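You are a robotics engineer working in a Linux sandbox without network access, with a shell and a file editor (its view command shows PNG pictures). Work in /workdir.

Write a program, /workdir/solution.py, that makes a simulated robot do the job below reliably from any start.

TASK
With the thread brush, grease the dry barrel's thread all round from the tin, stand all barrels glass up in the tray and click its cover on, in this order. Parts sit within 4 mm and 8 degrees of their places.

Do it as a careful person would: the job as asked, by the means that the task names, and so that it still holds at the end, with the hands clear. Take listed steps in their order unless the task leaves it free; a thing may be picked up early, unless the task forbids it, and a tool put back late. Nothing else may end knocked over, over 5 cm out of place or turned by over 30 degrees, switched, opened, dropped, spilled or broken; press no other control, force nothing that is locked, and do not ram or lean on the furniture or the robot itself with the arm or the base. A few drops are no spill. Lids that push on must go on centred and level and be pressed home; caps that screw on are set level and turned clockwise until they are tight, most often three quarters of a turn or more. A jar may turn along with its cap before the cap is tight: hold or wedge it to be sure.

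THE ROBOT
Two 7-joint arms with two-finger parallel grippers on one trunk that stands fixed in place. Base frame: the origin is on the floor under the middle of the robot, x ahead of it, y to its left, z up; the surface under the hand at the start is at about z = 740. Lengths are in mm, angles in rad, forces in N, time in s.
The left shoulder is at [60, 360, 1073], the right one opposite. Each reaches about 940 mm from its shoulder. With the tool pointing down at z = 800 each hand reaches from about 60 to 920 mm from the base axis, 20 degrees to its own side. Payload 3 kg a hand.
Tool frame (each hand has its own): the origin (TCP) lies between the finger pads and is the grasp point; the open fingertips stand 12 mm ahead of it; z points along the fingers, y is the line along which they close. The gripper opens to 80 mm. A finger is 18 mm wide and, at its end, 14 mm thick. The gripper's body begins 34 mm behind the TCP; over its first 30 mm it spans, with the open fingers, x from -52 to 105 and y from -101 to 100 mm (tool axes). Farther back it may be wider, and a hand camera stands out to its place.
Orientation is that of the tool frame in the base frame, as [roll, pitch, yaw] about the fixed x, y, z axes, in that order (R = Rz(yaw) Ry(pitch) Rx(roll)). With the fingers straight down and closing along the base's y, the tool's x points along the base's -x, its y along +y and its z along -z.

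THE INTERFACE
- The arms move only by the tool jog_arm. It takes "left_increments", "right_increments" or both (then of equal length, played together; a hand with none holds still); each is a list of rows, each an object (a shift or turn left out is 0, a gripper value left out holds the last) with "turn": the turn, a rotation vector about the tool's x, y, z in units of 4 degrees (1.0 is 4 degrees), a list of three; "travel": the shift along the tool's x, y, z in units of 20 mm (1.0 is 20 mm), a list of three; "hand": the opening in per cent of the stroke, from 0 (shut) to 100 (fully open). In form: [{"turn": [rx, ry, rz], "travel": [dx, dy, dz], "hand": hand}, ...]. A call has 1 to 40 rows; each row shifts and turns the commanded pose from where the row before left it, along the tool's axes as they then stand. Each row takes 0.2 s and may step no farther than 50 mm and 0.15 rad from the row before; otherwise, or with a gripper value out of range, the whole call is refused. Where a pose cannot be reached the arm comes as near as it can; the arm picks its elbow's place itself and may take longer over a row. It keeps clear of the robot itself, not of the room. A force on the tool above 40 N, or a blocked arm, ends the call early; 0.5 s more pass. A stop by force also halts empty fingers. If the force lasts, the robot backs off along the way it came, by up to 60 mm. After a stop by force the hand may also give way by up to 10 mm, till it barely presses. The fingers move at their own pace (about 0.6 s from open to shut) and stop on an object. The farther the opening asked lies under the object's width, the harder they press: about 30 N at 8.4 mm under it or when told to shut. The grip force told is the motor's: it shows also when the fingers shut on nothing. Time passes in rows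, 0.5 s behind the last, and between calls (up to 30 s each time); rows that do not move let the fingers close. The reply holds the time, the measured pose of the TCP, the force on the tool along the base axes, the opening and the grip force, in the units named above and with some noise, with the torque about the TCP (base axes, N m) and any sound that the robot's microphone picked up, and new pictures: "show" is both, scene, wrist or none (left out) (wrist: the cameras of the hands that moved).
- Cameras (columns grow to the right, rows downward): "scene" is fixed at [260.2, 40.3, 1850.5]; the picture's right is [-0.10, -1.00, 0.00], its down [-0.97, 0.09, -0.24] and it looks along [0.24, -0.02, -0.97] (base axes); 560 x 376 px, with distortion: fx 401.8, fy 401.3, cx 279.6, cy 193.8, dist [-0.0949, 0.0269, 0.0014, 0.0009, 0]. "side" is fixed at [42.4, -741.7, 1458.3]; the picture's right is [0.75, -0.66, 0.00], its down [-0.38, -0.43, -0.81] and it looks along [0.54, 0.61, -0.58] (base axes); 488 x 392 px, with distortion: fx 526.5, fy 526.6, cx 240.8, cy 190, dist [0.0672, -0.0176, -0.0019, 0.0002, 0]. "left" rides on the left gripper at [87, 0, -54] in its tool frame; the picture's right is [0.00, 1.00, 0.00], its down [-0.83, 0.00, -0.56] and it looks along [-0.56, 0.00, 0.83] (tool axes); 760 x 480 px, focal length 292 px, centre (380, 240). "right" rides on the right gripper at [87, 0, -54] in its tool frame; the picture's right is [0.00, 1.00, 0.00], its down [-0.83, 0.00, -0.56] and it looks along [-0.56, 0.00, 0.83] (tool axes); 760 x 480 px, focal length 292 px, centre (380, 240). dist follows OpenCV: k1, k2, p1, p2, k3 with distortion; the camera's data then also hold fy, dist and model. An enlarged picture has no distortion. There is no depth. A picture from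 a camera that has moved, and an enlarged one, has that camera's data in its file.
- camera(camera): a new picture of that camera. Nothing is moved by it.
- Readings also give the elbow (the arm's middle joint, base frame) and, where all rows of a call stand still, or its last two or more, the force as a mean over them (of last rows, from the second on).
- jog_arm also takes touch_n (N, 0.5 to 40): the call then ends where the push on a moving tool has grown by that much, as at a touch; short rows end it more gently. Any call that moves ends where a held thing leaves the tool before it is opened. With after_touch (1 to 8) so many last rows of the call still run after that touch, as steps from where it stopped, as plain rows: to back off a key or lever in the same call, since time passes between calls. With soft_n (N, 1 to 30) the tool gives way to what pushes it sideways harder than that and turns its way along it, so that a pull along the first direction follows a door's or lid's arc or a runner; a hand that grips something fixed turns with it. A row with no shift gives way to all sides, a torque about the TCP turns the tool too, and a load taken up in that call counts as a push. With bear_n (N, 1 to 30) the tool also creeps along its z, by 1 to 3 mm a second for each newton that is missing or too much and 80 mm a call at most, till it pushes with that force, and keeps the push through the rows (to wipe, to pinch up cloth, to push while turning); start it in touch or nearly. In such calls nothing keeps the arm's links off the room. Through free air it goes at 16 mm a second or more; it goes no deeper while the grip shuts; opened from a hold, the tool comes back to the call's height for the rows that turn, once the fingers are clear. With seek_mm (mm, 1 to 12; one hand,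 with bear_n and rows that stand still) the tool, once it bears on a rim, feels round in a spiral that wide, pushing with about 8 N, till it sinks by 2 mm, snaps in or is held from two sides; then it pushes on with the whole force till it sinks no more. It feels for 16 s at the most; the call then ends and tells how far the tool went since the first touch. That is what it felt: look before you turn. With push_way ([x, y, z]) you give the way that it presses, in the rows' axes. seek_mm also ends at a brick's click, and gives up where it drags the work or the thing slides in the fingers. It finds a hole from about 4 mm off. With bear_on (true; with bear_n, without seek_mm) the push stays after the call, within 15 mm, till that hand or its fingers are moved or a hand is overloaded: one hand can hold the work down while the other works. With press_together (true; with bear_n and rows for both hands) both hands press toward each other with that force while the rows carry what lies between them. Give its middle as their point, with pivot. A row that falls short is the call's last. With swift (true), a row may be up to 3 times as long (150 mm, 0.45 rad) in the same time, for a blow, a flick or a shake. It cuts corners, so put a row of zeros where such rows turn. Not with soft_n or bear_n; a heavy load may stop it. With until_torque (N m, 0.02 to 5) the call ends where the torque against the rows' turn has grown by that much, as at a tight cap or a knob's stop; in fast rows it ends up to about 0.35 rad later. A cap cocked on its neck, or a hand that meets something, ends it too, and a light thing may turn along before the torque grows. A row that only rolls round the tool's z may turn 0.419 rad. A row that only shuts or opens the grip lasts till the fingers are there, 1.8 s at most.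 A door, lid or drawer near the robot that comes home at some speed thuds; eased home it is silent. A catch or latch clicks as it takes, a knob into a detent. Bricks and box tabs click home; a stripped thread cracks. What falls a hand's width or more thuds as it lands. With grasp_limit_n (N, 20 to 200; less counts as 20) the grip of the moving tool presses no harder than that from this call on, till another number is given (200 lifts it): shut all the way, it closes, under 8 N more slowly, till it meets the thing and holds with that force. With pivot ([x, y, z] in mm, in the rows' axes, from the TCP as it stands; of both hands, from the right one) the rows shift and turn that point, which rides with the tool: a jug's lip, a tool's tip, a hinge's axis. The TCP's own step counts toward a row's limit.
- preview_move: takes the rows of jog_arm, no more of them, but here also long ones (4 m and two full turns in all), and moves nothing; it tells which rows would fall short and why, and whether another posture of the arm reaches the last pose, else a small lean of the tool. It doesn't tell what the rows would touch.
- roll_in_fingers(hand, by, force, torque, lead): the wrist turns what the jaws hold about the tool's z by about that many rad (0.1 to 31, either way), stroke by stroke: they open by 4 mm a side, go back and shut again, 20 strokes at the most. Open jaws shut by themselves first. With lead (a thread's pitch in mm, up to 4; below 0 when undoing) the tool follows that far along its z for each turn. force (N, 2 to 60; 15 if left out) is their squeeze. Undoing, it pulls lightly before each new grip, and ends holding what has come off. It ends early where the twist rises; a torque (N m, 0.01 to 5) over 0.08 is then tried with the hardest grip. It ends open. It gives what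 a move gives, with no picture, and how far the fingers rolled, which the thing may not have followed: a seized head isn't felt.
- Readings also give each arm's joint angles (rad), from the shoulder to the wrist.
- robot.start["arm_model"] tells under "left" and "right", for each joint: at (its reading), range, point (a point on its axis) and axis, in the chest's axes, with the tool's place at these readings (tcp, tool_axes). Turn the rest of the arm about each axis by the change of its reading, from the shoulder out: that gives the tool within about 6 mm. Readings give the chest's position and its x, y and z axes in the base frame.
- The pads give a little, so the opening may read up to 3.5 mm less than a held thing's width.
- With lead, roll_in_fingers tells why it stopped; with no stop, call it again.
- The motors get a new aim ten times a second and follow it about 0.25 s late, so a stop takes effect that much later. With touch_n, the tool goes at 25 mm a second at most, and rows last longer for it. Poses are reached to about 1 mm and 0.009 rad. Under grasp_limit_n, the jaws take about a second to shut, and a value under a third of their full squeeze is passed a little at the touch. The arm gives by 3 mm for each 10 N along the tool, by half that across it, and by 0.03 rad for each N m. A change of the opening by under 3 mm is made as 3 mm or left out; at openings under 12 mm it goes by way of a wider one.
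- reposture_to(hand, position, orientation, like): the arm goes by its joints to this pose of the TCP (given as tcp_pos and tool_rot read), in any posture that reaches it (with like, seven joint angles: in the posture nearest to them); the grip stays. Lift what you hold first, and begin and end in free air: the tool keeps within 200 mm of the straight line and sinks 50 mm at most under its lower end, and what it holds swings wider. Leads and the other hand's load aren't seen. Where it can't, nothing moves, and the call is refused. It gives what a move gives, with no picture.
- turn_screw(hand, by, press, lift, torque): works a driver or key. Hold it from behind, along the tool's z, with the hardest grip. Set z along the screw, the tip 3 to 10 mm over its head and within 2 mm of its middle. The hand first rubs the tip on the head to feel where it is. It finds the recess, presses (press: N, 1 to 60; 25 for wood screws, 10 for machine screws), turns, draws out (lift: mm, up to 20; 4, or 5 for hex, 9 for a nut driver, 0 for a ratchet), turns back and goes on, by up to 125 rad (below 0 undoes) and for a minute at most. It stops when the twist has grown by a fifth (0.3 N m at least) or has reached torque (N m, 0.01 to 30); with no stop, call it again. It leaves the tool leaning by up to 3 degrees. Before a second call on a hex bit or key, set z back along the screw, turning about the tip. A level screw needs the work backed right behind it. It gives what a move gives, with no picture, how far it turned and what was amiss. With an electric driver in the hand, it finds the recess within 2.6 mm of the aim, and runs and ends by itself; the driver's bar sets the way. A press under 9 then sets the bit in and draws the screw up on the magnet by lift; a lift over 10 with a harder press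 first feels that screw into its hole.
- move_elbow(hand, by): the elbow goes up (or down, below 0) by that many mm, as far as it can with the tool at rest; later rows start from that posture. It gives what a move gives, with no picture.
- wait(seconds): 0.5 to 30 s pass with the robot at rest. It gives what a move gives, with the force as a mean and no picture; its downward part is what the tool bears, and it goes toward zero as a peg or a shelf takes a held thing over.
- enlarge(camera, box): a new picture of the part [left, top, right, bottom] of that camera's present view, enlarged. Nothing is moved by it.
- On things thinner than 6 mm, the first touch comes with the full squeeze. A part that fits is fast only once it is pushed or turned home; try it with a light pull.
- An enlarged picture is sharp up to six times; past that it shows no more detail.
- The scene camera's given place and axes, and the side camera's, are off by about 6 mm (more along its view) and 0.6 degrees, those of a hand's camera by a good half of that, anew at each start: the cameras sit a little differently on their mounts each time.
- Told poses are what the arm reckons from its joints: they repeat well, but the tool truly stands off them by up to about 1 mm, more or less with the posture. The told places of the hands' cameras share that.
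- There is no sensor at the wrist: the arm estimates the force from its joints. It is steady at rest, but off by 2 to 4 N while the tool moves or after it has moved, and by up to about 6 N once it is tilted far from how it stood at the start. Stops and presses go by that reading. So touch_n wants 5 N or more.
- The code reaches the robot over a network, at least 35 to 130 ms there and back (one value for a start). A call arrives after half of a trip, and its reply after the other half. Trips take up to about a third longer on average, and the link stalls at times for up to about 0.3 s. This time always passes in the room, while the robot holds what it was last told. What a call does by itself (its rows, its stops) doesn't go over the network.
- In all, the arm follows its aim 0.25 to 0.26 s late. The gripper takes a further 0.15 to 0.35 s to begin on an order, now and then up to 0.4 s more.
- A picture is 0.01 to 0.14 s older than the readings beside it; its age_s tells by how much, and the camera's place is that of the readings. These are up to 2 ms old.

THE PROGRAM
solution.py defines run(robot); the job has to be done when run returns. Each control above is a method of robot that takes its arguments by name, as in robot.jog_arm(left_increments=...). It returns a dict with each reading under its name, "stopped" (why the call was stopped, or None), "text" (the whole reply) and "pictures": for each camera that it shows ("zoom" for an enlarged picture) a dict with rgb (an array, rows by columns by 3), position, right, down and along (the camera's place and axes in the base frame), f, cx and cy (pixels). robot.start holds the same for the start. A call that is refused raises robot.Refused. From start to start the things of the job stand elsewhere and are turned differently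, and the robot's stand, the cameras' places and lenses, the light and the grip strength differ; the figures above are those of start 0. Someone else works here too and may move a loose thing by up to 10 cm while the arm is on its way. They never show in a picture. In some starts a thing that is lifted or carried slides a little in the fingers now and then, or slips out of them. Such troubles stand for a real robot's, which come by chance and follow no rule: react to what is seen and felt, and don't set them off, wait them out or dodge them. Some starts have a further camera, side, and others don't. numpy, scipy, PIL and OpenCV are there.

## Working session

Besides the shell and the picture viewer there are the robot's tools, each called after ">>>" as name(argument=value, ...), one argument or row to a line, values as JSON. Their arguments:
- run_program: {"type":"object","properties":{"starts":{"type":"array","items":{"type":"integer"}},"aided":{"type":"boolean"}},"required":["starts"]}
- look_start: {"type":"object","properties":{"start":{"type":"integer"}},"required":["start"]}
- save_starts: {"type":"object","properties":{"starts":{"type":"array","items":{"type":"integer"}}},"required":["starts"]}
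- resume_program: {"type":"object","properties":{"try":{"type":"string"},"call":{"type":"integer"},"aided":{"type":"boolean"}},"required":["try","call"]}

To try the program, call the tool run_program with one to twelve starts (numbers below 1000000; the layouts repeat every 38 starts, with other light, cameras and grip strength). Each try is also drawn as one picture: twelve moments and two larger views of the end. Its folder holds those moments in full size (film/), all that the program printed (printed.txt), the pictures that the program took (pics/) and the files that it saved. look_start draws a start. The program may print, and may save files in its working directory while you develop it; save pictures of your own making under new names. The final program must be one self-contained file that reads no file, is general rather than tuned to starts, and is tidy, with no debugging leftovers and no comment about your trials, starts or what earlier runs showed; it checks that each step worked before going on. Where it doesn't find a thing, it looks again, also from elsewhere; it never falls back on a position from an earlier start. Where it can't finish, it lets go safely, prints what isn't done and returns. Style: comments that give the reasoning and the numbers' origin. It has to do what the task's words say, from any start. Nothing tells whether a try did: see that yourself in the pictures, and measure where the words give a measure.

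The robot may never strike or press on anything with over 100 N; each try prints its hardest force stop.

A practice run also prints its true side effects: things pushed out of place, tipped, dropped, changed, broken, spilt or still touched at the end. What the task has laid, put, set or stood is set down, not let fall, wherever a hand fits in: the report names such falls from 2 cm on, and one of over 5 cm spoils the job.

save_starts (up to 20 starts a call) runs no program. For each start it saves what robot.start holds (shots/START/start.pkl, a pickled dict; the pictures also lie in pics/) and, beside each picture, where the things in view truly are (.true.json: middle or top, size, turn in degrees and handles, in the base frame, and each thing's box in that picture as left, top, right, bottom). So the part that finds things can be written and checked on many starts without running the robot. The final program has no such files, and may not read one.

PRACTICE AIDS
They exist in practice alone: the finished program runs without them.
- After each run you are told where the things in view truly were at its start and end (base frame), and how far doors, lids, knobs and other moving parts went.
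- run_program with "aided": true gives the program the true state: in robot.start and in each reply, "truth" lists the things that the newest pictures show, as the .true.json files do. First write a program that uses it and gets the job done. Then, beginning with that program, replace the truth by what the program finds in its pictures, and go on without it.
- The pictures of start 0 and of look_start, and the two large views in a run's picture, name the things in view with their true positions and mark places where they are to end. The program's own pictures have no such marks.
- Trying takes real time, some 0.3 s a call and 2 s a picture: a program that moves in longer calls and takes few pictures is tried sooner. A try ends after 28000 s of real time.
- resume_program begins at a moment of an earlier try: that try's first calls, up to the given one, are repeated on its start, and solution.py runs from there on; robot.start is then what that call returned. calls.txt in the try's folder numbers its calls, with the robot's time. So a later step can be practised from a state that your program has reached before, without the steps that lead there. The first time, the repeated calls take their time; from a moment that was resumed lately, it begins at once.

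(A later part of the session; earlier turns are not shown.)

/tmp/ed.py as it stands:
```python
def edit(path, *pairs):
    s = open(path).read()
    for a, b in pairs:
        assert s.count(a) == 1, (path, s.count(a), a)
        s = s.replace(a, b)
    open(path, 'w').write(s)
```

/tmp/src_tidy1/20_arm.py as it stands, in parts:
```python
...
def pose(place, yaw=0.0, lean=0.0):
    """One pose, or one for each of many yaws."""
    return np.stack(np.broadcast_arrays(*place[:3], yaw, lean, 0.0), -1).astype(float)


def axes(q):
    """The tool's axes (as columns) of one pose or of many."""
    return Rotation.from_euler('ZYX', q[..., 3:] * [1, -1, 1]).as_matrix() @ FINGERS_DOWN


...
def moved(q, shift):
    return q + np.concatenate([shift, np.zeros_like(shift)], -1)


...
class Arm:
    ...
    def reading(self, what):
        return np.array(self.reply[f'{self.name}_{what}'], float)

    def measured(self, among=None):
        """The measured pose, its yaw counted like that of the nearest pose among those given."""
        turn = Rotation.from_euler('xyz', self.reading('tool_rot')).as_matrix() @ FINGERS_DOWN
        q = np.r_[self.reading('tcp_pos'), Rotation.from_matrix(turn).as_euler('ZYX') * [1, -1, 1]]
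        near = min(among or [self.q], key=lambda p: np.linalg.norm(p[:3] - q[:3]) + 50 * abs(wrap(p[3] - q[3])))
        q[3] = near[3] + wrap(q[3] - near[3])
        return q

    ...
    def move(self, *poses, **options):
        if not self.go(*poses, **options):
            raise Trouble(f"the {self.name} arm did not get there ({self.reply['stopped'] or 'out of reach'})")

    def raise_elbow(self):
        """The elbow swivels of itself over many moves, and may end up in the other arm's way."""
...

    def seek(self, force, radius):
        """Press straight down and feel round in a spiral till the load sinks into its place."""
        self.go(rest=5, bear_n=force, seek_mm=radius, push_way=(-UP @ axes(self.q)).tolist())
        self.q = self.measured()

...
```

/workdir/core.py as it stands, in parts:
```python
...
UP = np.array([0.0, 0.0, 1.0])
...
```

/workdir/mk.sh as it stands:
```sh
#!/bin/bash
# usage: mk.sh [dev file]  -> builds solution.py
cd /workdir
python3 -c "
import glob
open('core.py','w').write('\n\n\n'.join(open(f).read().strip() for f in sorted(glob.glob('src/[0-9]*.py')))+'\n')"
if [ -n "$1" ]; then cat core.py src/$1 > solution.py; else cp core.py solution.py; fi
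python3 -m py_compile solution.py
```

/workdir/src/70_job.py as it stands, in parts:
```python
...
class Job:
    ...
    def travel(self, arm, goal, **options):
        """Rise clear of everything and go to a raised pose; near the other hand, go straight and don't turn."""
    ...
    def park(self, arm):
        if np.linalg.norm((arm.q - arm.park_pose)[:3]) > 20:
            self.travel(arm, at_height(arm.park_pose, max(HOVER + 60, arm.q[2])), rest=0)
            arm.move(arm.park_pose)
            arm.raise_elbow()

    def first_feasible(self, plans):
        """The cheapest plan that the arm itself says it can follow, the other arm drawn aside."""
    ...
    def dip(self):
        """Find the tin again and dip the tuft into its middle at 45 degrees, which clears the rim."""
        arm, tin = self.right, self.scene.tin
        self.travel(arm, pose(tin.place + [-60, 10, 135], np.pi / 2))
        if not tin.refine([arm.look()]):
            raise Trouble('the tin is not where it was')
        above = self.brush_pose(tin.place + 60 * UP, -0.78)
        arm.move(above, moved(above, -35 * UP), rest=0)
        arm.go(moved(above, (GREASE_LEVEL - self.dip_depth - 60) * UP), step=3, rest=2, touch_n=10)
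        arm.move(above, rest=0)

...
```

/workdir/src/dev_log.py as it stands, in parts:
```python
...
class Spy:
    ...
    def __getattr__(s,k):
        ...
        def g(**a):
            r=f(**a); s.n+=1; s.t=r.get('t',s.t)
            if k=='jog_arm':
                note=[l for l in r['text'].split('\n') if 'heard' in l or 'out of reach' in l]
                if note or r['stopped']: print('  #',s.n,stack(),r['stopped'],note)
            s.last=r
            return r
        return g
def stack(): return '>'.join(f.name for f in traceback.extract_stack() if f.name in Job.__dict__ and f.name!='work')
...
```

>>> resume_program(
  try="076_start203",
  call=89,
  aided=true,
)

```text
start 203: the program ran to its end; ended at 199 s after 2 calls; force stops 0; side effects: tu dry is still touched; picture: runs/077_start203/film.png
truly, at the start (base frame, mm): thread brush middle [420.0, -145.0, 774.0], turned 90.0 degrees; dry barrel middle [365.0, -140.0, 770.0], turned 4.0 degrees; small blister tray middle [560.0, -86.0, 763.0], turned -92.0 degrees; finished barrel middle [608.0, 188.0, 770.0], turned 62.0 degrees; finished barrel middle [675.0, -164.0, 770.0], turned 110.0 degrees; finished barrel middle [398.0, 206.0, 770.0], turned -63.0 degrees; finished barrel middle [474.0, -12.0, 770.0], turned 47.0 degrees; finished barrel middle [401.0, 27.0, 770.0], turned -86.0 degrees; finished barrel middle [430.0, 89.0, 770.0], turned 67.0 degrees; finished barrel middle [639.0, -222.0, 770.0], turned 178.0 degrees; small clear cover middle [563.0, -421.0, 762.0], turned 177.0 degrees; lot hole plate middle [544.0, 91.0, 754.0], turned -95.0 degrees; grease tin middle [482.0, -250.0, 762.0], turned -91.0 degrees; tray leaflet middle [857.0, -26.0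, 873.0], turned -86.0 degrees
truly, at the end (base frame, mm): thread brush middle [423.0, -209.0, 874.0], turned 90.0 degrees; dry barrel middle [541.0, 183.0, 843.0], turned 129.0 degrees; small blister tray middle [560.0, -86.0, 763.0], turned -92.0 degrees; finished barrel middle [608.0, 188.0, 770.0], turned 62.0 degrees; finished barrel middle [675.0, -164.0, 770.0], turned 110.0 degrees; finished barrel middle [398.0, 206.0, 770.0], turned -63.0 degrees; finished barrel middle [474.0, -12.0, 770.0], turned 47.0 degrees; finished barrel middle [401.0, 27.0, 770.0], turned -86.0 degrees; finished barrel middle [430.0, 89.0, 770.0], turned 67.0 degrees; finished barrel middle [639.0, -222.0, 770.0], turned 178.0 degrees; small clear cover middle [563.0, -421.0, 762.0], turned 177.0 degrees; lot hole plate middle [544.0, 91.0, 754.0], turned -95.0 degrees; grease tin middle [482.0, -250.0, 762.0], turned -91.0 degrees; tray leaflet middle [857.0, -26.0, 873.0], turned -86.0 degrees
{'at': [0.0, -0.16301, -0.00192, 2.23385, -0.00052, 1.07076, -0.00157], 'range': [[-2.86234, 2.86234], [-1.72788, 1.72788], [-2.86234, 2.86234], [0.10472, 3.03687], [-2.86234, 2.86234], [-0.57596, 3.12414], [-3.64774, 2.07694]], 'point': [[60.0, -360.0, 0.0], [60.0, -360.0, 0.0], [8.7, -360.0, 311.8], [90.1, -360.2, 325.2], [466.7, -360.9, 213.5], [466.7, -360.9, 213.5], [554.7, -361.0, 106.6]], 'axis': [[0.0, 0.0, 1.0], [0.0, 1.0, 0.0], [-0.1624, 0.0, 0.9867], [0.0019, 1.0, 0.0003], [0.8776, -0.0015, -0.4793], [0.0017, 1.0, -0.0001], [0.0002, -0.0001, -1.0]], 'slides': [False, False, False, False, False, False, False], 'tcp': [554.7, -361.0, 6.6], 'tool_axes': [[-1.0, 0.0001, -0.0002], [0.0001, 1.0, -0.0001], [0.0002, -0.0001, -1.0]]}
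193.4 [-1.653  0.326  1.859  2.747 -0.597  0.576 -0.836] [423.6, -240.1, 887.3] [3.138, 0.002, -1.565]
t: 197.5
left_tcp_pos: [540.3, 182.2, 859.7]
left_tool_rot: [-3.142, -0.004, -2.541]
left_wrist_force: [0.8, -0.1, -1.3]
left_moment: [-0.07, 0.1, 0.04]
left_gripper_width: 22.9
left_finger_force: 32.4
left_joint angles: [0.559, 0.264, -0.195, 2.356, 0.106, 0.532, 0.88]
left_elbow: [204.1, 289.0, 1357.2]
right_tcp_pos: [423.5, -240.6, 887.0]
right_tool_rot: [3.136, 0.002, -1.565]
right_wrist_force: [-0.3, -0.2, -1.1]
right_moment: [-0.09, -0.06, -0.03]
right_gripper_width: 7.7
right_finger_force: 31.5
right_joint angles: [0.283, -0.119, 0.037, 2.779, 0.016, 0.485, -1.272]
right_elbow: [102.0, -344.9, 1396.9]
chest position: [0.1, -0.0, 1072.9]
chest axes: [[1.0, 0.0, -0.0001], [0.0, 1.0, 0.0], [0.0001, 0.0, 1.0]]
TypeError("'NoneType' object is not subscriptable")
[423.6, -240.6, 887.0] [0.283, -0.119, 0.037, 2.779, 0.016, 0.485, -1.272]
```

```bash
cd /workdir && cat runs/077_start203/printed.txt | cut -c1-900
```

```text
{'at': [0.0, -0.16301, -0.00192, 2.23385, -0.00052, 1.07076, -0.00157], 'range': [[-2.86234, 2.86234], [-1.72788, 1.72788], [-2.86234, 2.86234], [0.10472, 3.03687], [-2.86234, 2.86234], [-0.57596, 3.12414], [-3.64774, 2.07694]], 'point': [[60.0, -360.0, 0.0], [60.0, -360.0, 0.0], [8.7, -360.0, 311.8], [90.1, -360.2, 325.2], [466.7, -360.9, 213.5], [466.7, -360.9, 213.5], [554.7, -361.0, 106.6]], 'axis': [[0.0, 0.0, 1.0], [0.0, 1.0, 0.0], [-0.1624, 0.0, 0.9867], [0.0019, 1.0, 0.0003], [0.8776, -0.0015, -0.4793], [0.0017, 1.0, -0.0001], [0.0002, -0.0001, -1.0]], 'slides': [False, False, False, False, False, False, False], 'tcp': [554.7, -361.0, 6.6], 'tool_axes': [[-1.0, 0.0001, -0.0002], [0.0001, 1.0, -0.0001], [0.0002, -0.0001, -1.0]]}
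193.4 [-1.653  0.326  1.859  2.747 -0.597  0.576 -0.836] [423.6, -240.1, 887.3] [3.138, 0.002, -1.565]
t: 197.5
left_tcp_pos: [540.3, 182.2, 859.7]
left_tool_rot: [-3.142, -0.004, -2.541]
left_wrist_force: [0.8, -0.1, -1.3]
left_moment: [-0.07, 0.1, 0.04]
left_gripper_width: 22.9
left_finger_force: 32.4
left_joint angles: [0.559, 0.264, -0.195, 2.356, 0.106, 0.532, 0.88]
left_elbow: [204.1, 289.0, 1357.2]
right_tcp_pos: [423.5, -240.6, 887.0]
right_tool_rot: [3.136, 0.002, -1.565]
right_wrist_force: [-0.3, -0.2, -1.1]
right_moment: [-0.09, -0.06, -0.03]
right_gripper_width: 7.7
right_finger_force: 31.5
right_joint angles: [0.283, -0.119, 0.037, 2.779, 0.016, 0.485, -1.272]
right_elbow: [102.0, -344.9, 1396.9]
chest position: [0.1, -0.0, 1072.9]
chest axes: [[1.0, 0.0, -0.0001], [0.0, 1.0, 0.0], [0.0001, 0.0, 1.0]]
TypeError("'NoneType' object is not subscriptable")
[423.6, -240.6, 887.0] [0.283, -0.119, 0.037, 2.779, 0.016, 0.485, -1.272]
```

```bash
cd /workdir && python3 - <<'E'
import numpy as np
from scipy.spatial.transform import Rotation as R
np.set_printoptions(suppress=True,precision=1)
m={'at': [0.0, -0.16301, -0.00192, 2.23385, -0.00052, 1.07076, -0.00157], 'point': [[60.0, -360.0, 0.0], [60.0, -360.0, 0.0], [8.7, -360.0, 311.8], [90.1, -360.2, 325.2], [466.7, -360.9, 213.5], [466.7, -360.9, 213.5], [554.7, -361.0, 106.6]], 'axis': [[0.0, 0.0, 1.0], [0.0, 1.0, 0.0], [-0.1624, 0.0, 0.9867], [0.0019, 1.0, 0.0003], [0.8776, -0.0015, -0.4793], [0.0017, 1.0, -0.0001], [0.0002, -0.0001, -1.0]], 'tcp': [554.7, -361.0, 6.6]}
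def fk(j,t=(0,0,0)):
    p=np.array(m['tcp'])+np.array(t)*[-1,1,-1]
    for k in range(6,-1,-1):
        p=R.from_rotvec(np.array(m['axis'][k])*(j[k]-m['at'][k])).apply(p-m['point'][k])+m['point'][k]
    return p+[0,0,1073]
nom=[0.283,-0.119,0.037,2.779,0.016,0.485,-1.272]
for name,j,k in [('dip small',[-0.4,-0.17,0.78,2.78,0.25,0.49,-1.42],nom),('dip big',[-1.653,0.326,1.859,2.747,-0.597,0.576,-0.836],nom),('park',[-1.05,-0.75,0.69,2.75,0.52,1.07,-0.78],[-0.36,-0.6,0,2.78,0,0.96,-0.36]),('park flipped',[-0.36-2.5,0.65,2.5,2.77,-0.4,1.0,-0.1],[-0.36,-0.6,0,2.78,0,0.96,-0.36])]:
    j,k=np.array(j),np.array(k)
    for t in ((0,0,0),(-130,0,52)):
        P=np.array([fk(j+(k-j)*f,t) for f in np.linspace(0,1,21)]); print(name,t,P[0],P[-1],'range',(P-P[0]).min(0),(P-P[0]).max(0))
E
grep -n "raise_elbow" src/[0-9]*.py
```

```text
dip small (0, 0, 0) [ 422.2 -236.9  888.4] [ 423.5 -240.2  887.2] range [ 0.  -3.3 -1.2] [2.3 0.4 4. ]
dip small (-130, 0, 52) [ 422.4 -106.9  836.4] [ 422.4 -110.1  835.4] range [-0.  -3.2 -0.9] [1.9 0.7 5.1]
dip big (0, 0, 0) [ 424.1 -240.4  887.3] [ 423.5 -240.2  887.2] range [-36.9 -22.3 -63.7] [0.  1.1 0. ]
dip big (-130, 0, 52) [ 423.2 -110.4  835.3] [ 422.4 -110.1  835.4] range [-48.9 -29.3 -76. ] [0.  0.7 0.1]
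park (0, 0, 0) [ 381.2 -478.8 1021.6] [ 378.4 -479.8 1021.6] range [-3.4 -1.  -0.1] [ 0.   1.4 14.7]
park (-130, 0, 52) [ 511.5 -477.8  970.4] [ 508.4 -479.8  969.8] range [-3.1 -2.  -0.7] [ 0.   1.  16.9]
park flipped (0, 0, 0) [ 381.3 -468.7  999. ] [ 378.4 -479.8 1021.6] range [ -93.5  -39.3 -163.3] [ 0.  42.7 22.6]
park flipped (-130, 0, 52) [ 509.1 -455.2  943.6] [ 508.4 -479.8  969.8] range [-145.9  -66.2 -223.9] [ 0.  61.2 26.1]
src/20_arm.py:161:    def raise_elbow(self):
src/70_job.py:56:            arm.raise_elbow()
src/70_job.py:151:            arm.raise_elbow()
src/70_job.py:328:        self.left.raise_elbow()
src/70_job.py:329:        arm.raise_elbow()
```

```bash
cd /workdir && cp -r src /tmp/src_072 && python3 - <<'E'
import sys; sys.path.insert(0,'/tmp')
from ed import edit
edit('src/20_arm.py',('''    def seek(self, force, radius):
''','''    def unwind(self):
        """Round trips wind joints 1 and 3 against each other till the shoulder flips, which turns the elbow
        toward the other arm. Go by the joints to the same pose, fingers down; this may dip the tool by 50 mm."""
        j = self.reading('joint angles')
        if abs(j[2]) > 0.5:
            like = [j[0] + j[2], j[1] * np.cos(j[2]), 0.0, j[3], 0.0, j[5], j[6] + j[4]]
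            with suppress(self.robot.Refused):
                self.reply = self.robot.reposture_to(
                    hand=self.name, position=self.q[:3].tolist(), like=[float(angle) for angle in like],
                    orientation=Rotation.from_matrix(axes(self.q)).as_euler('xyz').tolist())
                self.q = self.measured()
        self.raise_elbow()

    def seek(self, force, radius):
'''))
edit('src/70_job.py',('''            arm.move(arm.park_pose)
            arm.raise_elbow()

''','''            arm.move(arm.park_pose)
            arm.unwind()

'''),('''            arm.move(arm.park_pose)
            arm.raise_elbow()
        old''','''            arm.move(arm.park_pose)
            arm.unwind()
        old'''),('''        self.travel(arm, pose(tin.place + [-60, 10, 135], np.pi / 2))
''','''        viewpoint = pose(tin.place + [-60, 10, 135], np.pi / 2)
        self.travel(arm, moved(viewpoint, 50 * UP))
        arm.unwind()
        arm.move(viewpoint)
'''))
edit('src/dev_log.py',("            s.last=r\n","            if k=='reposture_to': print('   unwind',s.n,a['hand'],stack().split('>')[-1],np.round(a['like'],2).tolist(),r[a['hand']+'_joint angles'],r['stopped'])\n            s.last=r\n"),
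("            r=f(**a); s.n+=1;","            try: r=f(**a)\n            except s.Refused as e: print('  REFUSED',k,stack(),e); raise\n            s.n+=1;"))
E
./mk.sh dev_log.py; sed -n 35,58p src/70_job.py
```

```text
        self.rows_to_brush, self.coats = list(THREAD_ROWS), 0
        self.dip_depth = 2.5  # shallow, since pushing on the tuft turns the brush in the fingers

    # ---- moving ----------------------------------------------------------
    def other(self, arm):
        return self.left if arm is self.right else self.right

    def travel(self, arm, goal, **options):
        """Rise clear of everything and go to a raised pose; near the other hand, go straight and don't turn."""
        def stand_off(q):  # each hand reaches about 105 mm from its TCP
            return moved(q, [0, arm.sign * max(0, 240 - apart(q, self.other(arm).q)), 0])
        start = at_height(arm.q, max(arm.q[2], HOVER))
        if arm.q[2] < HOVER - 30:  # in a call of its own, since the arm cuts corners
            arm.move(start, step=15, rest=0)
        way = self.scene.route(arm, stand_off(start), stand_off(goal), arm.load) if self.scene else []
        arm.move(start, stand_off(start), *way, goal, **options)

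    def park(self, arm):
        if np.linalg.norm((arm.q - arm.park_pose)[:3]) > 20:
            self.travel(arm, at_height(arm.park_pose, max(HOVER + 60, arm.q[2])), rest=0)
            arm.move(arm.park_pose)
            arm.unwind()

    def first_feasible(self, plans):
```

```bash
cd /workdir && python3 - <<'E'
import sys; sys.path.insert(0,'/tmp')
from ed import edit
edit('src/70_job.py',('''        self.travel(arm, moved(viewpoint, 50 * UP))
''','''        self.travel(arm, moved(viewpoint, [0, -30, 50]))  # with room under the tuft, and the left hand well clear
'''))
E
./mk.sh dev_log.py; awk 'length>120' core.py | wc -l
```

```text
0
```

>>> run_program(
  starts=[202,203,205],
  aided=true,
)

```text
start 202: the program ran to its end; ended at 1007 s after 492 calls; force stops 0; side effects: none; picture: runs/078_start202/film.png
truly, at the start (base frame, mm): thread brush middle [420.0, -145.0, 774.0], turned 90.0 degrees; dry barrel middle [687.0, 26.0, 770.0], turned 25.0 degrees; small blister tray middle [568.0, -136.0, 763.0], turned -174.0 degrees; finished barrel middle [423.0, 207.0, 770.0], turned -117.0 degrees; finished barrel middle [526.0, -22.0, 770.0], turned 140.0 degrees; finished barrel middle [654.0, 220.0, 770.0], turned -104.0 degrees; finished barrel middle [394.0, 115.0, 770.0], turned -119.0 degrees; finished barrel middle [628.0, -22.0, 770.0], turned 144.0 degrees; finished barrel middle [412.0, 63.0, 770.0], turned 47.0 degrees; finished barrel middle [401.0, 13.0, 770.0], turned 92.0 degrees; small clear cover middle [690.0, -416.0, 762.0], turned 31.0 degrees; grease tin middle [517.0, -245.0, 762.0], turned -89.0 degrees; lot hole plate middle [575.0, 115.0, 754.0], turned -94.0 degrees; tray leaflet middle [846.0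, -25.0, 873.0], turned -89.0 degrees
truly, at the end (base frame, mm): thread brush middle [420.0, -143.0, 774.0], turned 90.0 degrees; finished barrel middle [503.0, -166.0, 774.0], turned -96.0 degrees; small blister tray middle [569.0, -137.0, 763.0], turned -174.0 degrees; finished barrel middle [545.0, -117.0, 774.0], turned -170.0 degrees; finished barrel middle [548.0, -162.0, 774.0], turned 170.0 degrees; finished barrel middle [640.0, -151.0, 774.0], turned -144.0 degrees; finished barrel middle [499.0, -122.0, 774.0], turned -177.0 degrees; finished barrel middle [595.0, -157.0, 774.0], turned 18.0 degrees; finished barrel middle [589.0, -112.0, 774.0], turned 47.0 degrees; dry barrel middle [634.0, -107.0, 774.0], turned 125.0 degrees; small clear cover middle [569.0, -137.0, 790.0], turned 6.0 degrees; grease tin middle [517.0, -244.0, 762.0], turned -89.0 degrees

start 203: the program ran to its end; ended at 649 s after 327 calls; force stops 0; side effects: none; picture: runs/078_start203/film.png
truly, at the start (base frame, mm): thread brush middle [420.0, -145.0, 774.0], turned 90.0 degrees; dry barrel middle [365.0, -140.0, 770.0], turned 4.0 degrees; small blister tray middle [560.0, -86.0, 763.0], turned -92.0 degrees; finished barrel middle [608.0, 188.0, 770.0], turned 62.0 degrees; finished barrel middle [675.0, -164.0, 770.0], turned 110.0 degrees; finished barrel middle [398.0, 206.0, 770.0], turned -63.0 degrees; finished barrel middle [474.0, -12.0, 770.0], turned 47.0 degrees; finished barrel middle [401.0, 27.0, 770.0], turned -86.0 degrees; finished barrel middle [430.0, 89.0, 770.0], turned 67.0 degrees; finished barrel middle [639.0, -222.0, 770.0], turned 178.0 degrees; small clear cover middle [563.0, -421.0, 762.0], turned 177.0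 degrees; lot hole plate middle [544.0, 91.0, 754.0], turned -95.0 degrees; grease tin middle [482.0, -250.0, 762.0], turned -91.0 degrees; tray leaflet middle [857.0, -26.0, 873.0], turned -86.0 degrees
truly, at the end (base frame, mm): thread brush middle [421.0, -144.0, 774.0], turned 89.0 degrees; finished barrel middle [584.0, -153.0, 774.0], turned 4.0 degrees; small blister tray middle [561.0, -85.0, 763.0], turned -91.0 degrees; finished barrel middle [539.0, -62.0, 774.0], turned 61.0 degrees; finished barrel middle [537.0, -152.0, 774.0], turned 109.0 degrees; finished barrel middle [585.0, -61.0, 774.0], turned -92.0 degrees; finished barrel middle [541.0, -16.0, 774.0], turned -43.0 degrees; finished barrel middle [583.0, -107.0, 774.0], turned 43.0 degrees; finished barrel middle [538.0, -106.0, 774.0], turned 177.0 degrees; dry barrel middle [587.0, -18.0, 774.0], turned 99.0 degrees; small clear cover middle [561.0, -85.0, 790.0], turned -91.0 degrees; grease tin middle [482.0, -250.0, 762.0], turned -91.0 degrees

start 205: the program ran to its end; ended at 592 s after 313 calls; force stops 0; side effects: none; picture: runs/078_start205/film.png
truly, at the start (base frame, mm): thread brush middle [620.0, -95.0, 774.0], turned 90.0 degrees; dry barrel middle [711.0, 62.0, 770.0], turned 47.0 degrees; small blister tray middle [766.0, -50.0, 763.0], turned 18.0 degrees; finished barrel middle [559.0, -127.0, 770.0], turned -31.0 degrees; finished barrel middle [812.0, 72.0, 770.0], turned 42.0 degrees; finished barrel middle [901.0, 55.0, 770.0], turned 85.0 degrees; finished barrel middle [620.0, 186.0, 770.0], turned 120.0 degrees; finished barrel middle [775.0, 272.0, 770.0], turned 111.0 degrees; finished barrel middle [869.0, 274.0, 770.0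], turned -131.0 degrees; finished barrel middle [718.0, 271.0, 770.0], turned -166.0 degrees; small clear cover middle [721.0, -438.0, 762.0], turned 54.0 degrees; grease tin middle [691.0, -185.0, 762.0], turned -94.0 degrees; lot hole plate middle [775.0, 165.0, 754.0], turned -94.0 degrees
truly, at the end (base frame, mm): thread brush middle [621.0, -95.0, 774.0], turned 90.0 degrees; finished barrel middle [823.0, -7.0, 774.0], turned 148.0 degrees; small blister tray middle [766.0, -50.0, 763.0], turned 18.0 degrees; finished barrel middle [836.0, -51.0, 774.0], turned -108.0 degrees; finished barrel middle [792.0, -65.0, 774.0], turned 70.0 degrees; finished barrel middle [709.0, -93.0, 774.0], turned 25.0 degrees; finished barrel middle [752.0, -78.0, 774.0], turned 101.0 degrees; finished barrel middle [695.0, -51.0, 774.0], turned -136.0 degrees; finished barrel middle [782.0, -22.0, 774.0], turned 63.0 degrees; dry barrel middle [739.0, -37.0, 774.0], turned 41.0 degrees; small clear cover middle [766.0, -50.0, 790.0], turned 18.0 degrees
```

```bash
cd /workdir && for s in 202 203 205; do echo == $s; grep -v "held [0-9]\|lower\|cream\|seat_next 0" runs/078_start$s/out.txt | cut -c1-220; done
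```

```text
== 202
plan 23 t 45 grease 0 left 0.1 [688.1, 24.4, 787.0, -0.6, 0.0] [556.0, 206.0, 860.0, 0.0, 0.0]
  # 57 grease>stroke>roll_to stopped in row 10 (left hand): the held thing left the tool; the commanded pose is now the measured one []
Starting over from a fresh look: the left arm did not get there (stopped in row 10 (left hand): the held thing left the tool; the commanded pose is now the measured one)
plan 87 t 183 grease 0 left 0.2 [557.6, 206.8, 787.0, -0.8, 0.0] [508.0, 210.0, 860.0, 0.0, 0.0]
  REFUSED reposture_to grease>load_brush>dip it found no way there; nothing moved
Starting over from a fresh look: the brush has turned in the fingers
   unwind 126 right park [-0.38, -0.57, 0.0, 2.74, 0.0, 1.14, -0.24] [-0.211, -0.597, -0.148, 2.777, -0.105, 0.96, -0.276] None
plan 152 t 326 grease 0 left 0.2 [557.9, 206.8, 787.0, -0.8, 0.0] [510.0, 210.0, 860.0, 0.0, 0.0]
  # 182 grease>load_brush>measure_brush>roll_to stopped in row 4 (left hand): the held thing left the tool; the commanded pose is now the measured one []
Starting over from a fresh look: the left arm did not get there (stopped in row 4 (left hand): the held thing left the tool; the commanded pose is now the measured one)
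   unwind 212 right survey [-0.35, -0.58, 0.0, 2.76, 0.0, 1.01, -0.28] [-0.332, -0.59, -0.026, 2.775, -0.017, 0.956, -0.34] None
plan 213 t 458 grease 0 left 0.5 [511.3, 211.1, 787.0, -0.9, 0.0] [560.0, 206.0, 860.0, 0.0, 0.0]
   unwind 259 right dip [0.27, -0.19, 0.0, 2.67, 0.0, 0.67, -1.25] [0.297, -0.192, -0.065, 2.683, -0.012, 0.646, -1.323] None
   unwind 308 right dip [0.28, -0.19, 0.0, 2.67, 0.0, 0.68, -1.24] [0.291, -0.188, -0.058, 2.679, -0.009, 0.651, -1.33] None
   coat 0.8558576616272464
plan 350 t 747 grease 0 left 0.4 [511.3, 211.2, 787.0, -0.9, 0.0] [633.4, -106.8, 791.0, -1.2, 0.0]
   unwind 462 left park [-0.36, -0.59, 0.0, 2.76, 0.0, 1.03, -0.44] [-0.393, -0.597, 0.035, 2.78, 0.021, 0.955, -0.375] None
plan 463 t 950 close_tray 0 right 1.0 [692.4, -416.4, 784.1, 0.5, -0.1] [568.9, -136.7, 811.6, 0.1, -0.1]
plan 476 t 977 close_tray 0 right 1.0 [691.5, -416.8, 784.1, 0.5, -0.1] [569.5, -136.8, 811.6, 0.1, -0.1]
  # 486 close_tray stopped in row 9 (right hand): the force on the tool changed by as much as was asked; the commanded pose now lies on the row's line, as far along as the tool got ['heard: snap']
The job is done.
== 203
plan 23 t 40 grease 0 left 0.1 [365.7, -139.7, 787.0, -1.6, 0.0] [540.0, 182.0, 860.0, 0.0, 0.0]
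Starting over from a fresh look: a barrel is not where it was
plan 46 t 98 grease 0 left 0.1 [378.1, -111.7, 787.0, -2.8, 0.0] [542.0, 182.0, 860.0, 0.0, 0.0]
   unwind 92 right dip [0.17, -0.28, 0.0, 2.76, 0.0, 0.74, -1.46] [0.202, -0.298, 0.045, 2.789, 0.028, 0.648, -1.347] None
   unwind 115 right dip [0.29, -0.29, 0.0, 2.78, 0.0, 0.67, -1.26] [0.276, -0.295, -0.035, 2.786, -0.012, 0.653, -1.323] None
   unwind 139 right dip [0.29, -0.29, 0.0, 2.78, 0.0, 0.67, -1.25] [0.265, -0.298, -0.017, 2.789, -0.016, 0.651, -1.307] None
   coat 0.8997838744916515
plan 183 t 383 grease 0 left 0.4 [378.2, -111.9, 787.0, -2.8, 0.0] [584.7, -17.5, 791.0, -1.2, 0.0]
plan 299 t 590 close_tray 0 right 1.0 [563.5, -419.4, 784.8, -0.1, -0.2] [560.4, -84.3, 812.3, 1.5, -0.2]
plan 312 t 617 close_tray 0 right 1.0 [563.0, -419.5, 784.8, -0.1, -0.2] [560.4, -83.8, 812.3, 1.5, -0.2]
  # 321 close_tray>lay_cover_on stopped in row 11 (right hand): the force on the tool changed by as much as was asked; the commanded pose now lies on the row's line, as far along as the tool got []
  # 322 close_tray stopped in row 8 (right hand): the force on the tool changed by as much as was asked; the commanded pose now lies on the row's line, as far along as the tool got ['heard: snap']
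The job is done.
== 205
plan 23 t 44 grease 0 left 0.1 [711.2, 61.6, 787.0, -1.0, 0.0] [594.0, 136.0, 860.0, 0.0, 0.0]
   coat 0.8967829673406665
plan 171 t 329 grease 0 left 1.5 [710.9, 61.7, 787.0, -1.0, 0.0] [737.7, -35.3, 791.0, -1.1, 0.0]
   unwind 197 right park [-0.36, -0.58, 0.0, 2.76, 0.0, 1.04, -0.45] [-0.391, -0.597, 0.035, 2.782, 0.024, 0.953, -0.379] None
   unwind 284 left park [-0.36, -0.58, 0.0, 2.76, 0.0, 1.02, -0.44] [-0.393, -0.588, 0.037, 2.775, 0.024, 0.956, -0.382] None
plan 285 t 534 close_tray 0 right 1.0 [722.4, -437.8, 784.1, 0.9, 0.1] [764.5, -50.9, 811.6, 0.3, 0.1]
plan 298 t 561 close_tray 0 right 1.0 [722.1, -437.9, 784.1, 0.9, 0.1] [765.8, -49.3, 811.6, 0.3, 0.1]
  # 308 close_tray stopped in row 12 (right hand): the force on the tool changed by as much as was asked; the commanded pose now lies on the row's line, as far along as the tool got ['heard: snap']
The job is done.
```

```bash
cd /workdir && awk '$1>=94 && $1<=127' runs/078_start202/drift.txt | sed -E 's/\[[^]]*\] \[[^]]*\] //' | cut -c1-190; sed -n 1,30p runs/078_start202/out.txt | grep -n "held\|cream" | cut -c1-120; sed -n 94,127p runs/078_start202/calls.txt | tr '\n' ';'
```

```text
94 l travel [-0.3 -1.3  0. ] 23.0 [-0.06, 0.18, 0.37, 2.49, -0.14, 0.48, 1.02] [196.0, 339.0, 1369.0] [508.2, 209.8, 859.9, 0.6, -0.0]
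95 r travel [ 0.6  0.9 -0.3] 17.0 [-1.33, -0.22, 1.95, 2.65, 0.47, 0.46, 0.2] [111.0, -246.0, 1375.0] [422.0, -146.1, 856.4, 0.0, 0.0]
97 r travel [ 1.8 -0.8  0. ] 17.0 [-1.73, -0.06, 2.19, 2.7, 1.07, 0.45, -2.09] [137.0, -305.0, 1386.0] [421.7, -180.6, 856.6, 1.6, 0.4]
98 r take [ 0.9  0.1 -0.7] 17.0 [-1.88, -0.44, 2.4, 2.58, 1.58, 0.61, -2.48] [171.0, -197.0, 1334.0] [421.8, -180.8, 775.7, 1.6, 0.4]
99 r take [ 1.4  0.3 -0.6] 7.8 [-1.89, -0.44, 2.4, 2.58, 1.58, 0.61, -2.49] [172.0, -198.0, 1334.0] [421.8, -180.8, 775.7, 1.6, 0.4]
100 r take [ 1.3  0.4 -0.1] 7.8 [-1.74, -0.05, 2.21, 2.71, 1.08, 0.44, -2.1] [137.0, -307.0, 1386.0] [421.8, -180.8, 857.2, 1.6, 0.4]
101 r travel [ 2.  -0.4 -1. ] 7.8 [-1.78, -0.61, 2.46, 2.1, 1.38, 0.68, -1.94] [161.0, -144.0, 1296.0] [507.7, 30.4, 828.5, 1.6, 0.5]
102 l roll_to [-0.2 -1.1 -0.2] 23.0 [-0.06, 0.18, 0.37, 2.49, -0.14, 0.48, 1.02] [196.0, 339.0, 1369.0] [508.2, 209.9, 859.9, 0.6, -0.0]
104 l roll_to [-0.6 -1.5  1. ] 23.0 [-0.68, 0.31, 0.94, 2.47, -0.5, 0.54, -2.32] [213.0, 397.0, 1359.0] [507.6, 209.6, 860.1, -3.0, 0.0]
106 r travel [ 0.8 -0.2 -1.6] 7.8 [-1.91, 0.35, 2.09, 2.66, -0.47, 0.72, -0.99] [104.0, -450.0, 1384.0] [458.0, -265.5, 937.3, 1.6, -0.0]
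107 r dip [ 0.8  0.6 -0.7] 7.8 [-1.66, 0.08, 1.94, 2.67, -0.16, 0.51, -1.15] [137.0, -364.0, 1390.0] [458.1, -235.0, 887.1, 1.6, 0.0]
109 r dip [-0.2  0.2 -0.2] 7.8 [-1.91, -0.26, 2.04, 2.52, -0.14, 0.55, -1.31] [169.0, -273.0, 1368.0] [517.5, -345.3, 874.9, 1.6, -0.3]
110 r dip [ 1.3 -0.5  1.1] 7.8 [-1.95, -0.29, 2.09, 2.52, -0.1, 0.52, -1.33] [175.0, -266.0, 1364.0] [517.4, -345.2, 865.3, 1.6, -0.3]
111 r dip [ 0.5 -0.7 -1.6] 7.8 [-1.74, -0.12, 1.85, 2.51, -0.31, 0.66, -1.2] [148.0, -313.0, 1384.0] [517.1, -344.2, 909.0, 1.6, -0.3]
114 r travel [ 1.8 -0.5 -0.4] 7.8 [-1.79, -0.61, 2.45, 2.11, 1.49, 0.72, -2.04] [162.0, -143.0, 1295.0] [506.3, 30.2, 826.6, 1.6, 0.5]
115 l roll_to [ 0.9 -0.9  1.7] 23.0 [-0.12, 0.19, 0.42, 2.49, -0.16, 0.48, -2.56] [196.0, 343.0, 1369.0] [507.9, 209.9, 860.1, -3.0, 0.0]
117 l roll_to [-0.9  0.4  1. ] 23.0 [0.33, 0.17, -0.0, 2.49, -0.0, 0.48, 0.92] [188.0, 317.0, 1370.0] [508.2, 210.3, 860.0, 0.6, 0.0]
119 r travel [1.1 1.1 0.1] 7.8 [-1.74, -0.06, 2.16, 2.7, 1.24, 0.53, -2.28] [139.0, -306.0, 1385.0] [421.4, -181.1, 857.1, 1.6, 0.5]
120 r lower [ 1.6  1.  -0.4] 7.8 [-1.84, -0.36, 2.29, 2.61, 1.58, 0.69, -2.53] [163.0, -219.0, 1349.0] [421.8, -180.8, 799.7, 1.6, 0.5]
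121 r lower [0.9 1.3 4. ] 7.8 [-1.87, -0.46, 2.33, 2.58, 1.67, 0.74, -2.6] [173.0, -194.0, 1330.0] [421.2, -180.8, 775.6, 1.6, 0.5]
122 r release [1.7 0.6 0.3] 16.8 [-1.87, -0.46, 2.33, 2.58, 1.67, 0.74, -2.6] [173.0, -194.0, 1330.0] [421.2, -180.9, 775.9, 1.6, 0.5]
123 r release [1.7 1.8 0.8] 16.8 [-1.71, -0.17, 2.15, 2.67, 1.37, 0.59, -2.37] [142.0, -273.0, 1377.0] [420.7, -180.6, 841.2, 1.6, 0.5]
124 r travel [ 1.6 -0.2  0.6] 16.8 [-1.31, -0.52, 1.11, 2.86, 0.77, 0.69, -0.9] [98.0, -220.0, 1366.0] [379.9, -480.4, 901.4, 0.0, 0.0]
125 r park [ 1.3 -0.3 -2. ] 16.8 [-1.19, -0.83, 0.81, 2.74, 0.64, 1.14, -0.87] [43.0, -156.0, 1327.0] [379.9, -479.3, 1020.1, 0.0, 0.0]
127 l travel [-0.8 -1.1  1.4] 23.0 [0.11, 0.29, 0.18, 2.33, -0.1, 0.53, -0.46] [225.0, 327.0, 1353.0] [557.5, 206.9, 856.9, -0.8, 0.0]
2:   held 40 dry barre [1.5 0.8 0.3] tilt 0
3:   held 42 dry barre [ 2.2 -0.4 -0. ] tilt 0
4:   cream 0.5621573395199246
5:   held 45 thread br [-0.  -0.2  1.6] tilt 22
6:   held 54 dry barre [ 2.1  0.3 -0.2] tilt 0
7:   held 56 dry barre [ 1.1  0.1 -0. ] tilt 0
8:   cream 0.8007472356160481
9:  # 57 grease>stroke>roll_to stopped in row 10 (left hand): the held thing left the tool; the commanded pose is now th
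10:Starting over from a fresh look: the left arm did not get there (stopped in row 10 (left hand): the held thing left t
14:   held 103 dry barre [ 1.5  0.1 -0.2] tilt 0
15:   held 105 dry barre [ 1.7 -0.4  0.1] tilt 0
16:   cream 0.796159929699368
18:   held 108 thread br [1.3 0.2 3.5] tilt 26
19:   held 116 dry barre [1.1 0.  0.1] tilt 0
20:   held 118 dry barre [ 1.3  0.4 -0. ] tilt 0
26:   held 168 dry barre [ 0.9  0.4 -0.1] tilt 0
27:   held 170 dry barre [ 0.9 -0.4 -0.6] tilt 0
28:   cream 0.7975447177886963
29:   held 173 thread br [ 0.2 -0.4  0.3] tilt 22
30:   held 181 dry barre [ 0.8  0.2 -0.2] tilt 0
94 209.9 s jog_arm;95 214.5 s jog_arm;96 214.6 s camera;97 219.3 s jog_arm;98 223.5 s jog_arm;99 225.5 s jog_arm;100 227.5 s jog_arm;101 230.1 s jog_arm;102 231.1 s jog_arm;103 231.3 s camera;104 234.2 s jog_arm;105 234.3 s camera;106 238.1 s jog_arm;107 239.3 s jog_arm;108 239.4 s camera;109 241.1 s jog_arm;110 242.9 s jog_arm;111 243.9 s jog_arm;112 245.1 s move_elbow;113 246.5 s move_elbow;114 249.9 s jog_arm;115 250.9 s jog_arm;116 251.0 s camera;117 253.8 s jog_arm;118 253.9 s camera;119 256.9 s jog_arm;120 259.9 s jog_arm;121 262.5 s jog_arm;122 264.8 s jog_arm;123 266.4 s jog_arm;124 271.0 s jog_arm;125 272.4 s jog_arm;126 274.8 s reposture_to;127 278.4 s jog_arm;
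```

```bash
cd /workdir && grep -E "^(7[0-9]|8[0-9]) r" runs/078_start202/drift.txt | sed -E 's/\[[^]]*\] \[[^]]*\] \[[^]]*\]//' | tail -3 | cut -c1-170; python3 - <<'E'
import sys; sys.path.insert(0,'/tmp')
from ed import edit
edit('src/20_arm.py',("        if abs(j[2]) > 0.5:\n","        if abs(j[2]) > 0.25:  # the arm leaves up to 0.15 itself\n"))
E
./mk.sh; md5sum solution.py; python3 -m pyflakes solution.py 2>/dev/null | head; awk 'length>120' solution.py | wc -l
```

```text
82 r survey  80.0 [-0.37, 0.15, 0.9, 2.17, -0.16, 0.89, -2.47] [176.0, -335.0, 1377.0] [537.1, -90.8, 990.0, 3.1, -0.0]
84 r survey  80.0 [-0.77, -0.42, 0.78, 2.62, 0.38, 0.88, -0.3] [47.0, -266.0, 1386.0] [467.4, -361.1, 989.9, 0.0, -0.0]
86 r survey  80.0 [-0.84, -0.66, 0.48, 2.76, 0.35, 1.0, -0.63] [-2.0, -234.0, 1368.0] [379.7, -480.0, 1019.6, -0.0, -0.0]
16dcebe70fd73b7253c4536fe6683be0  solution.py
0
```

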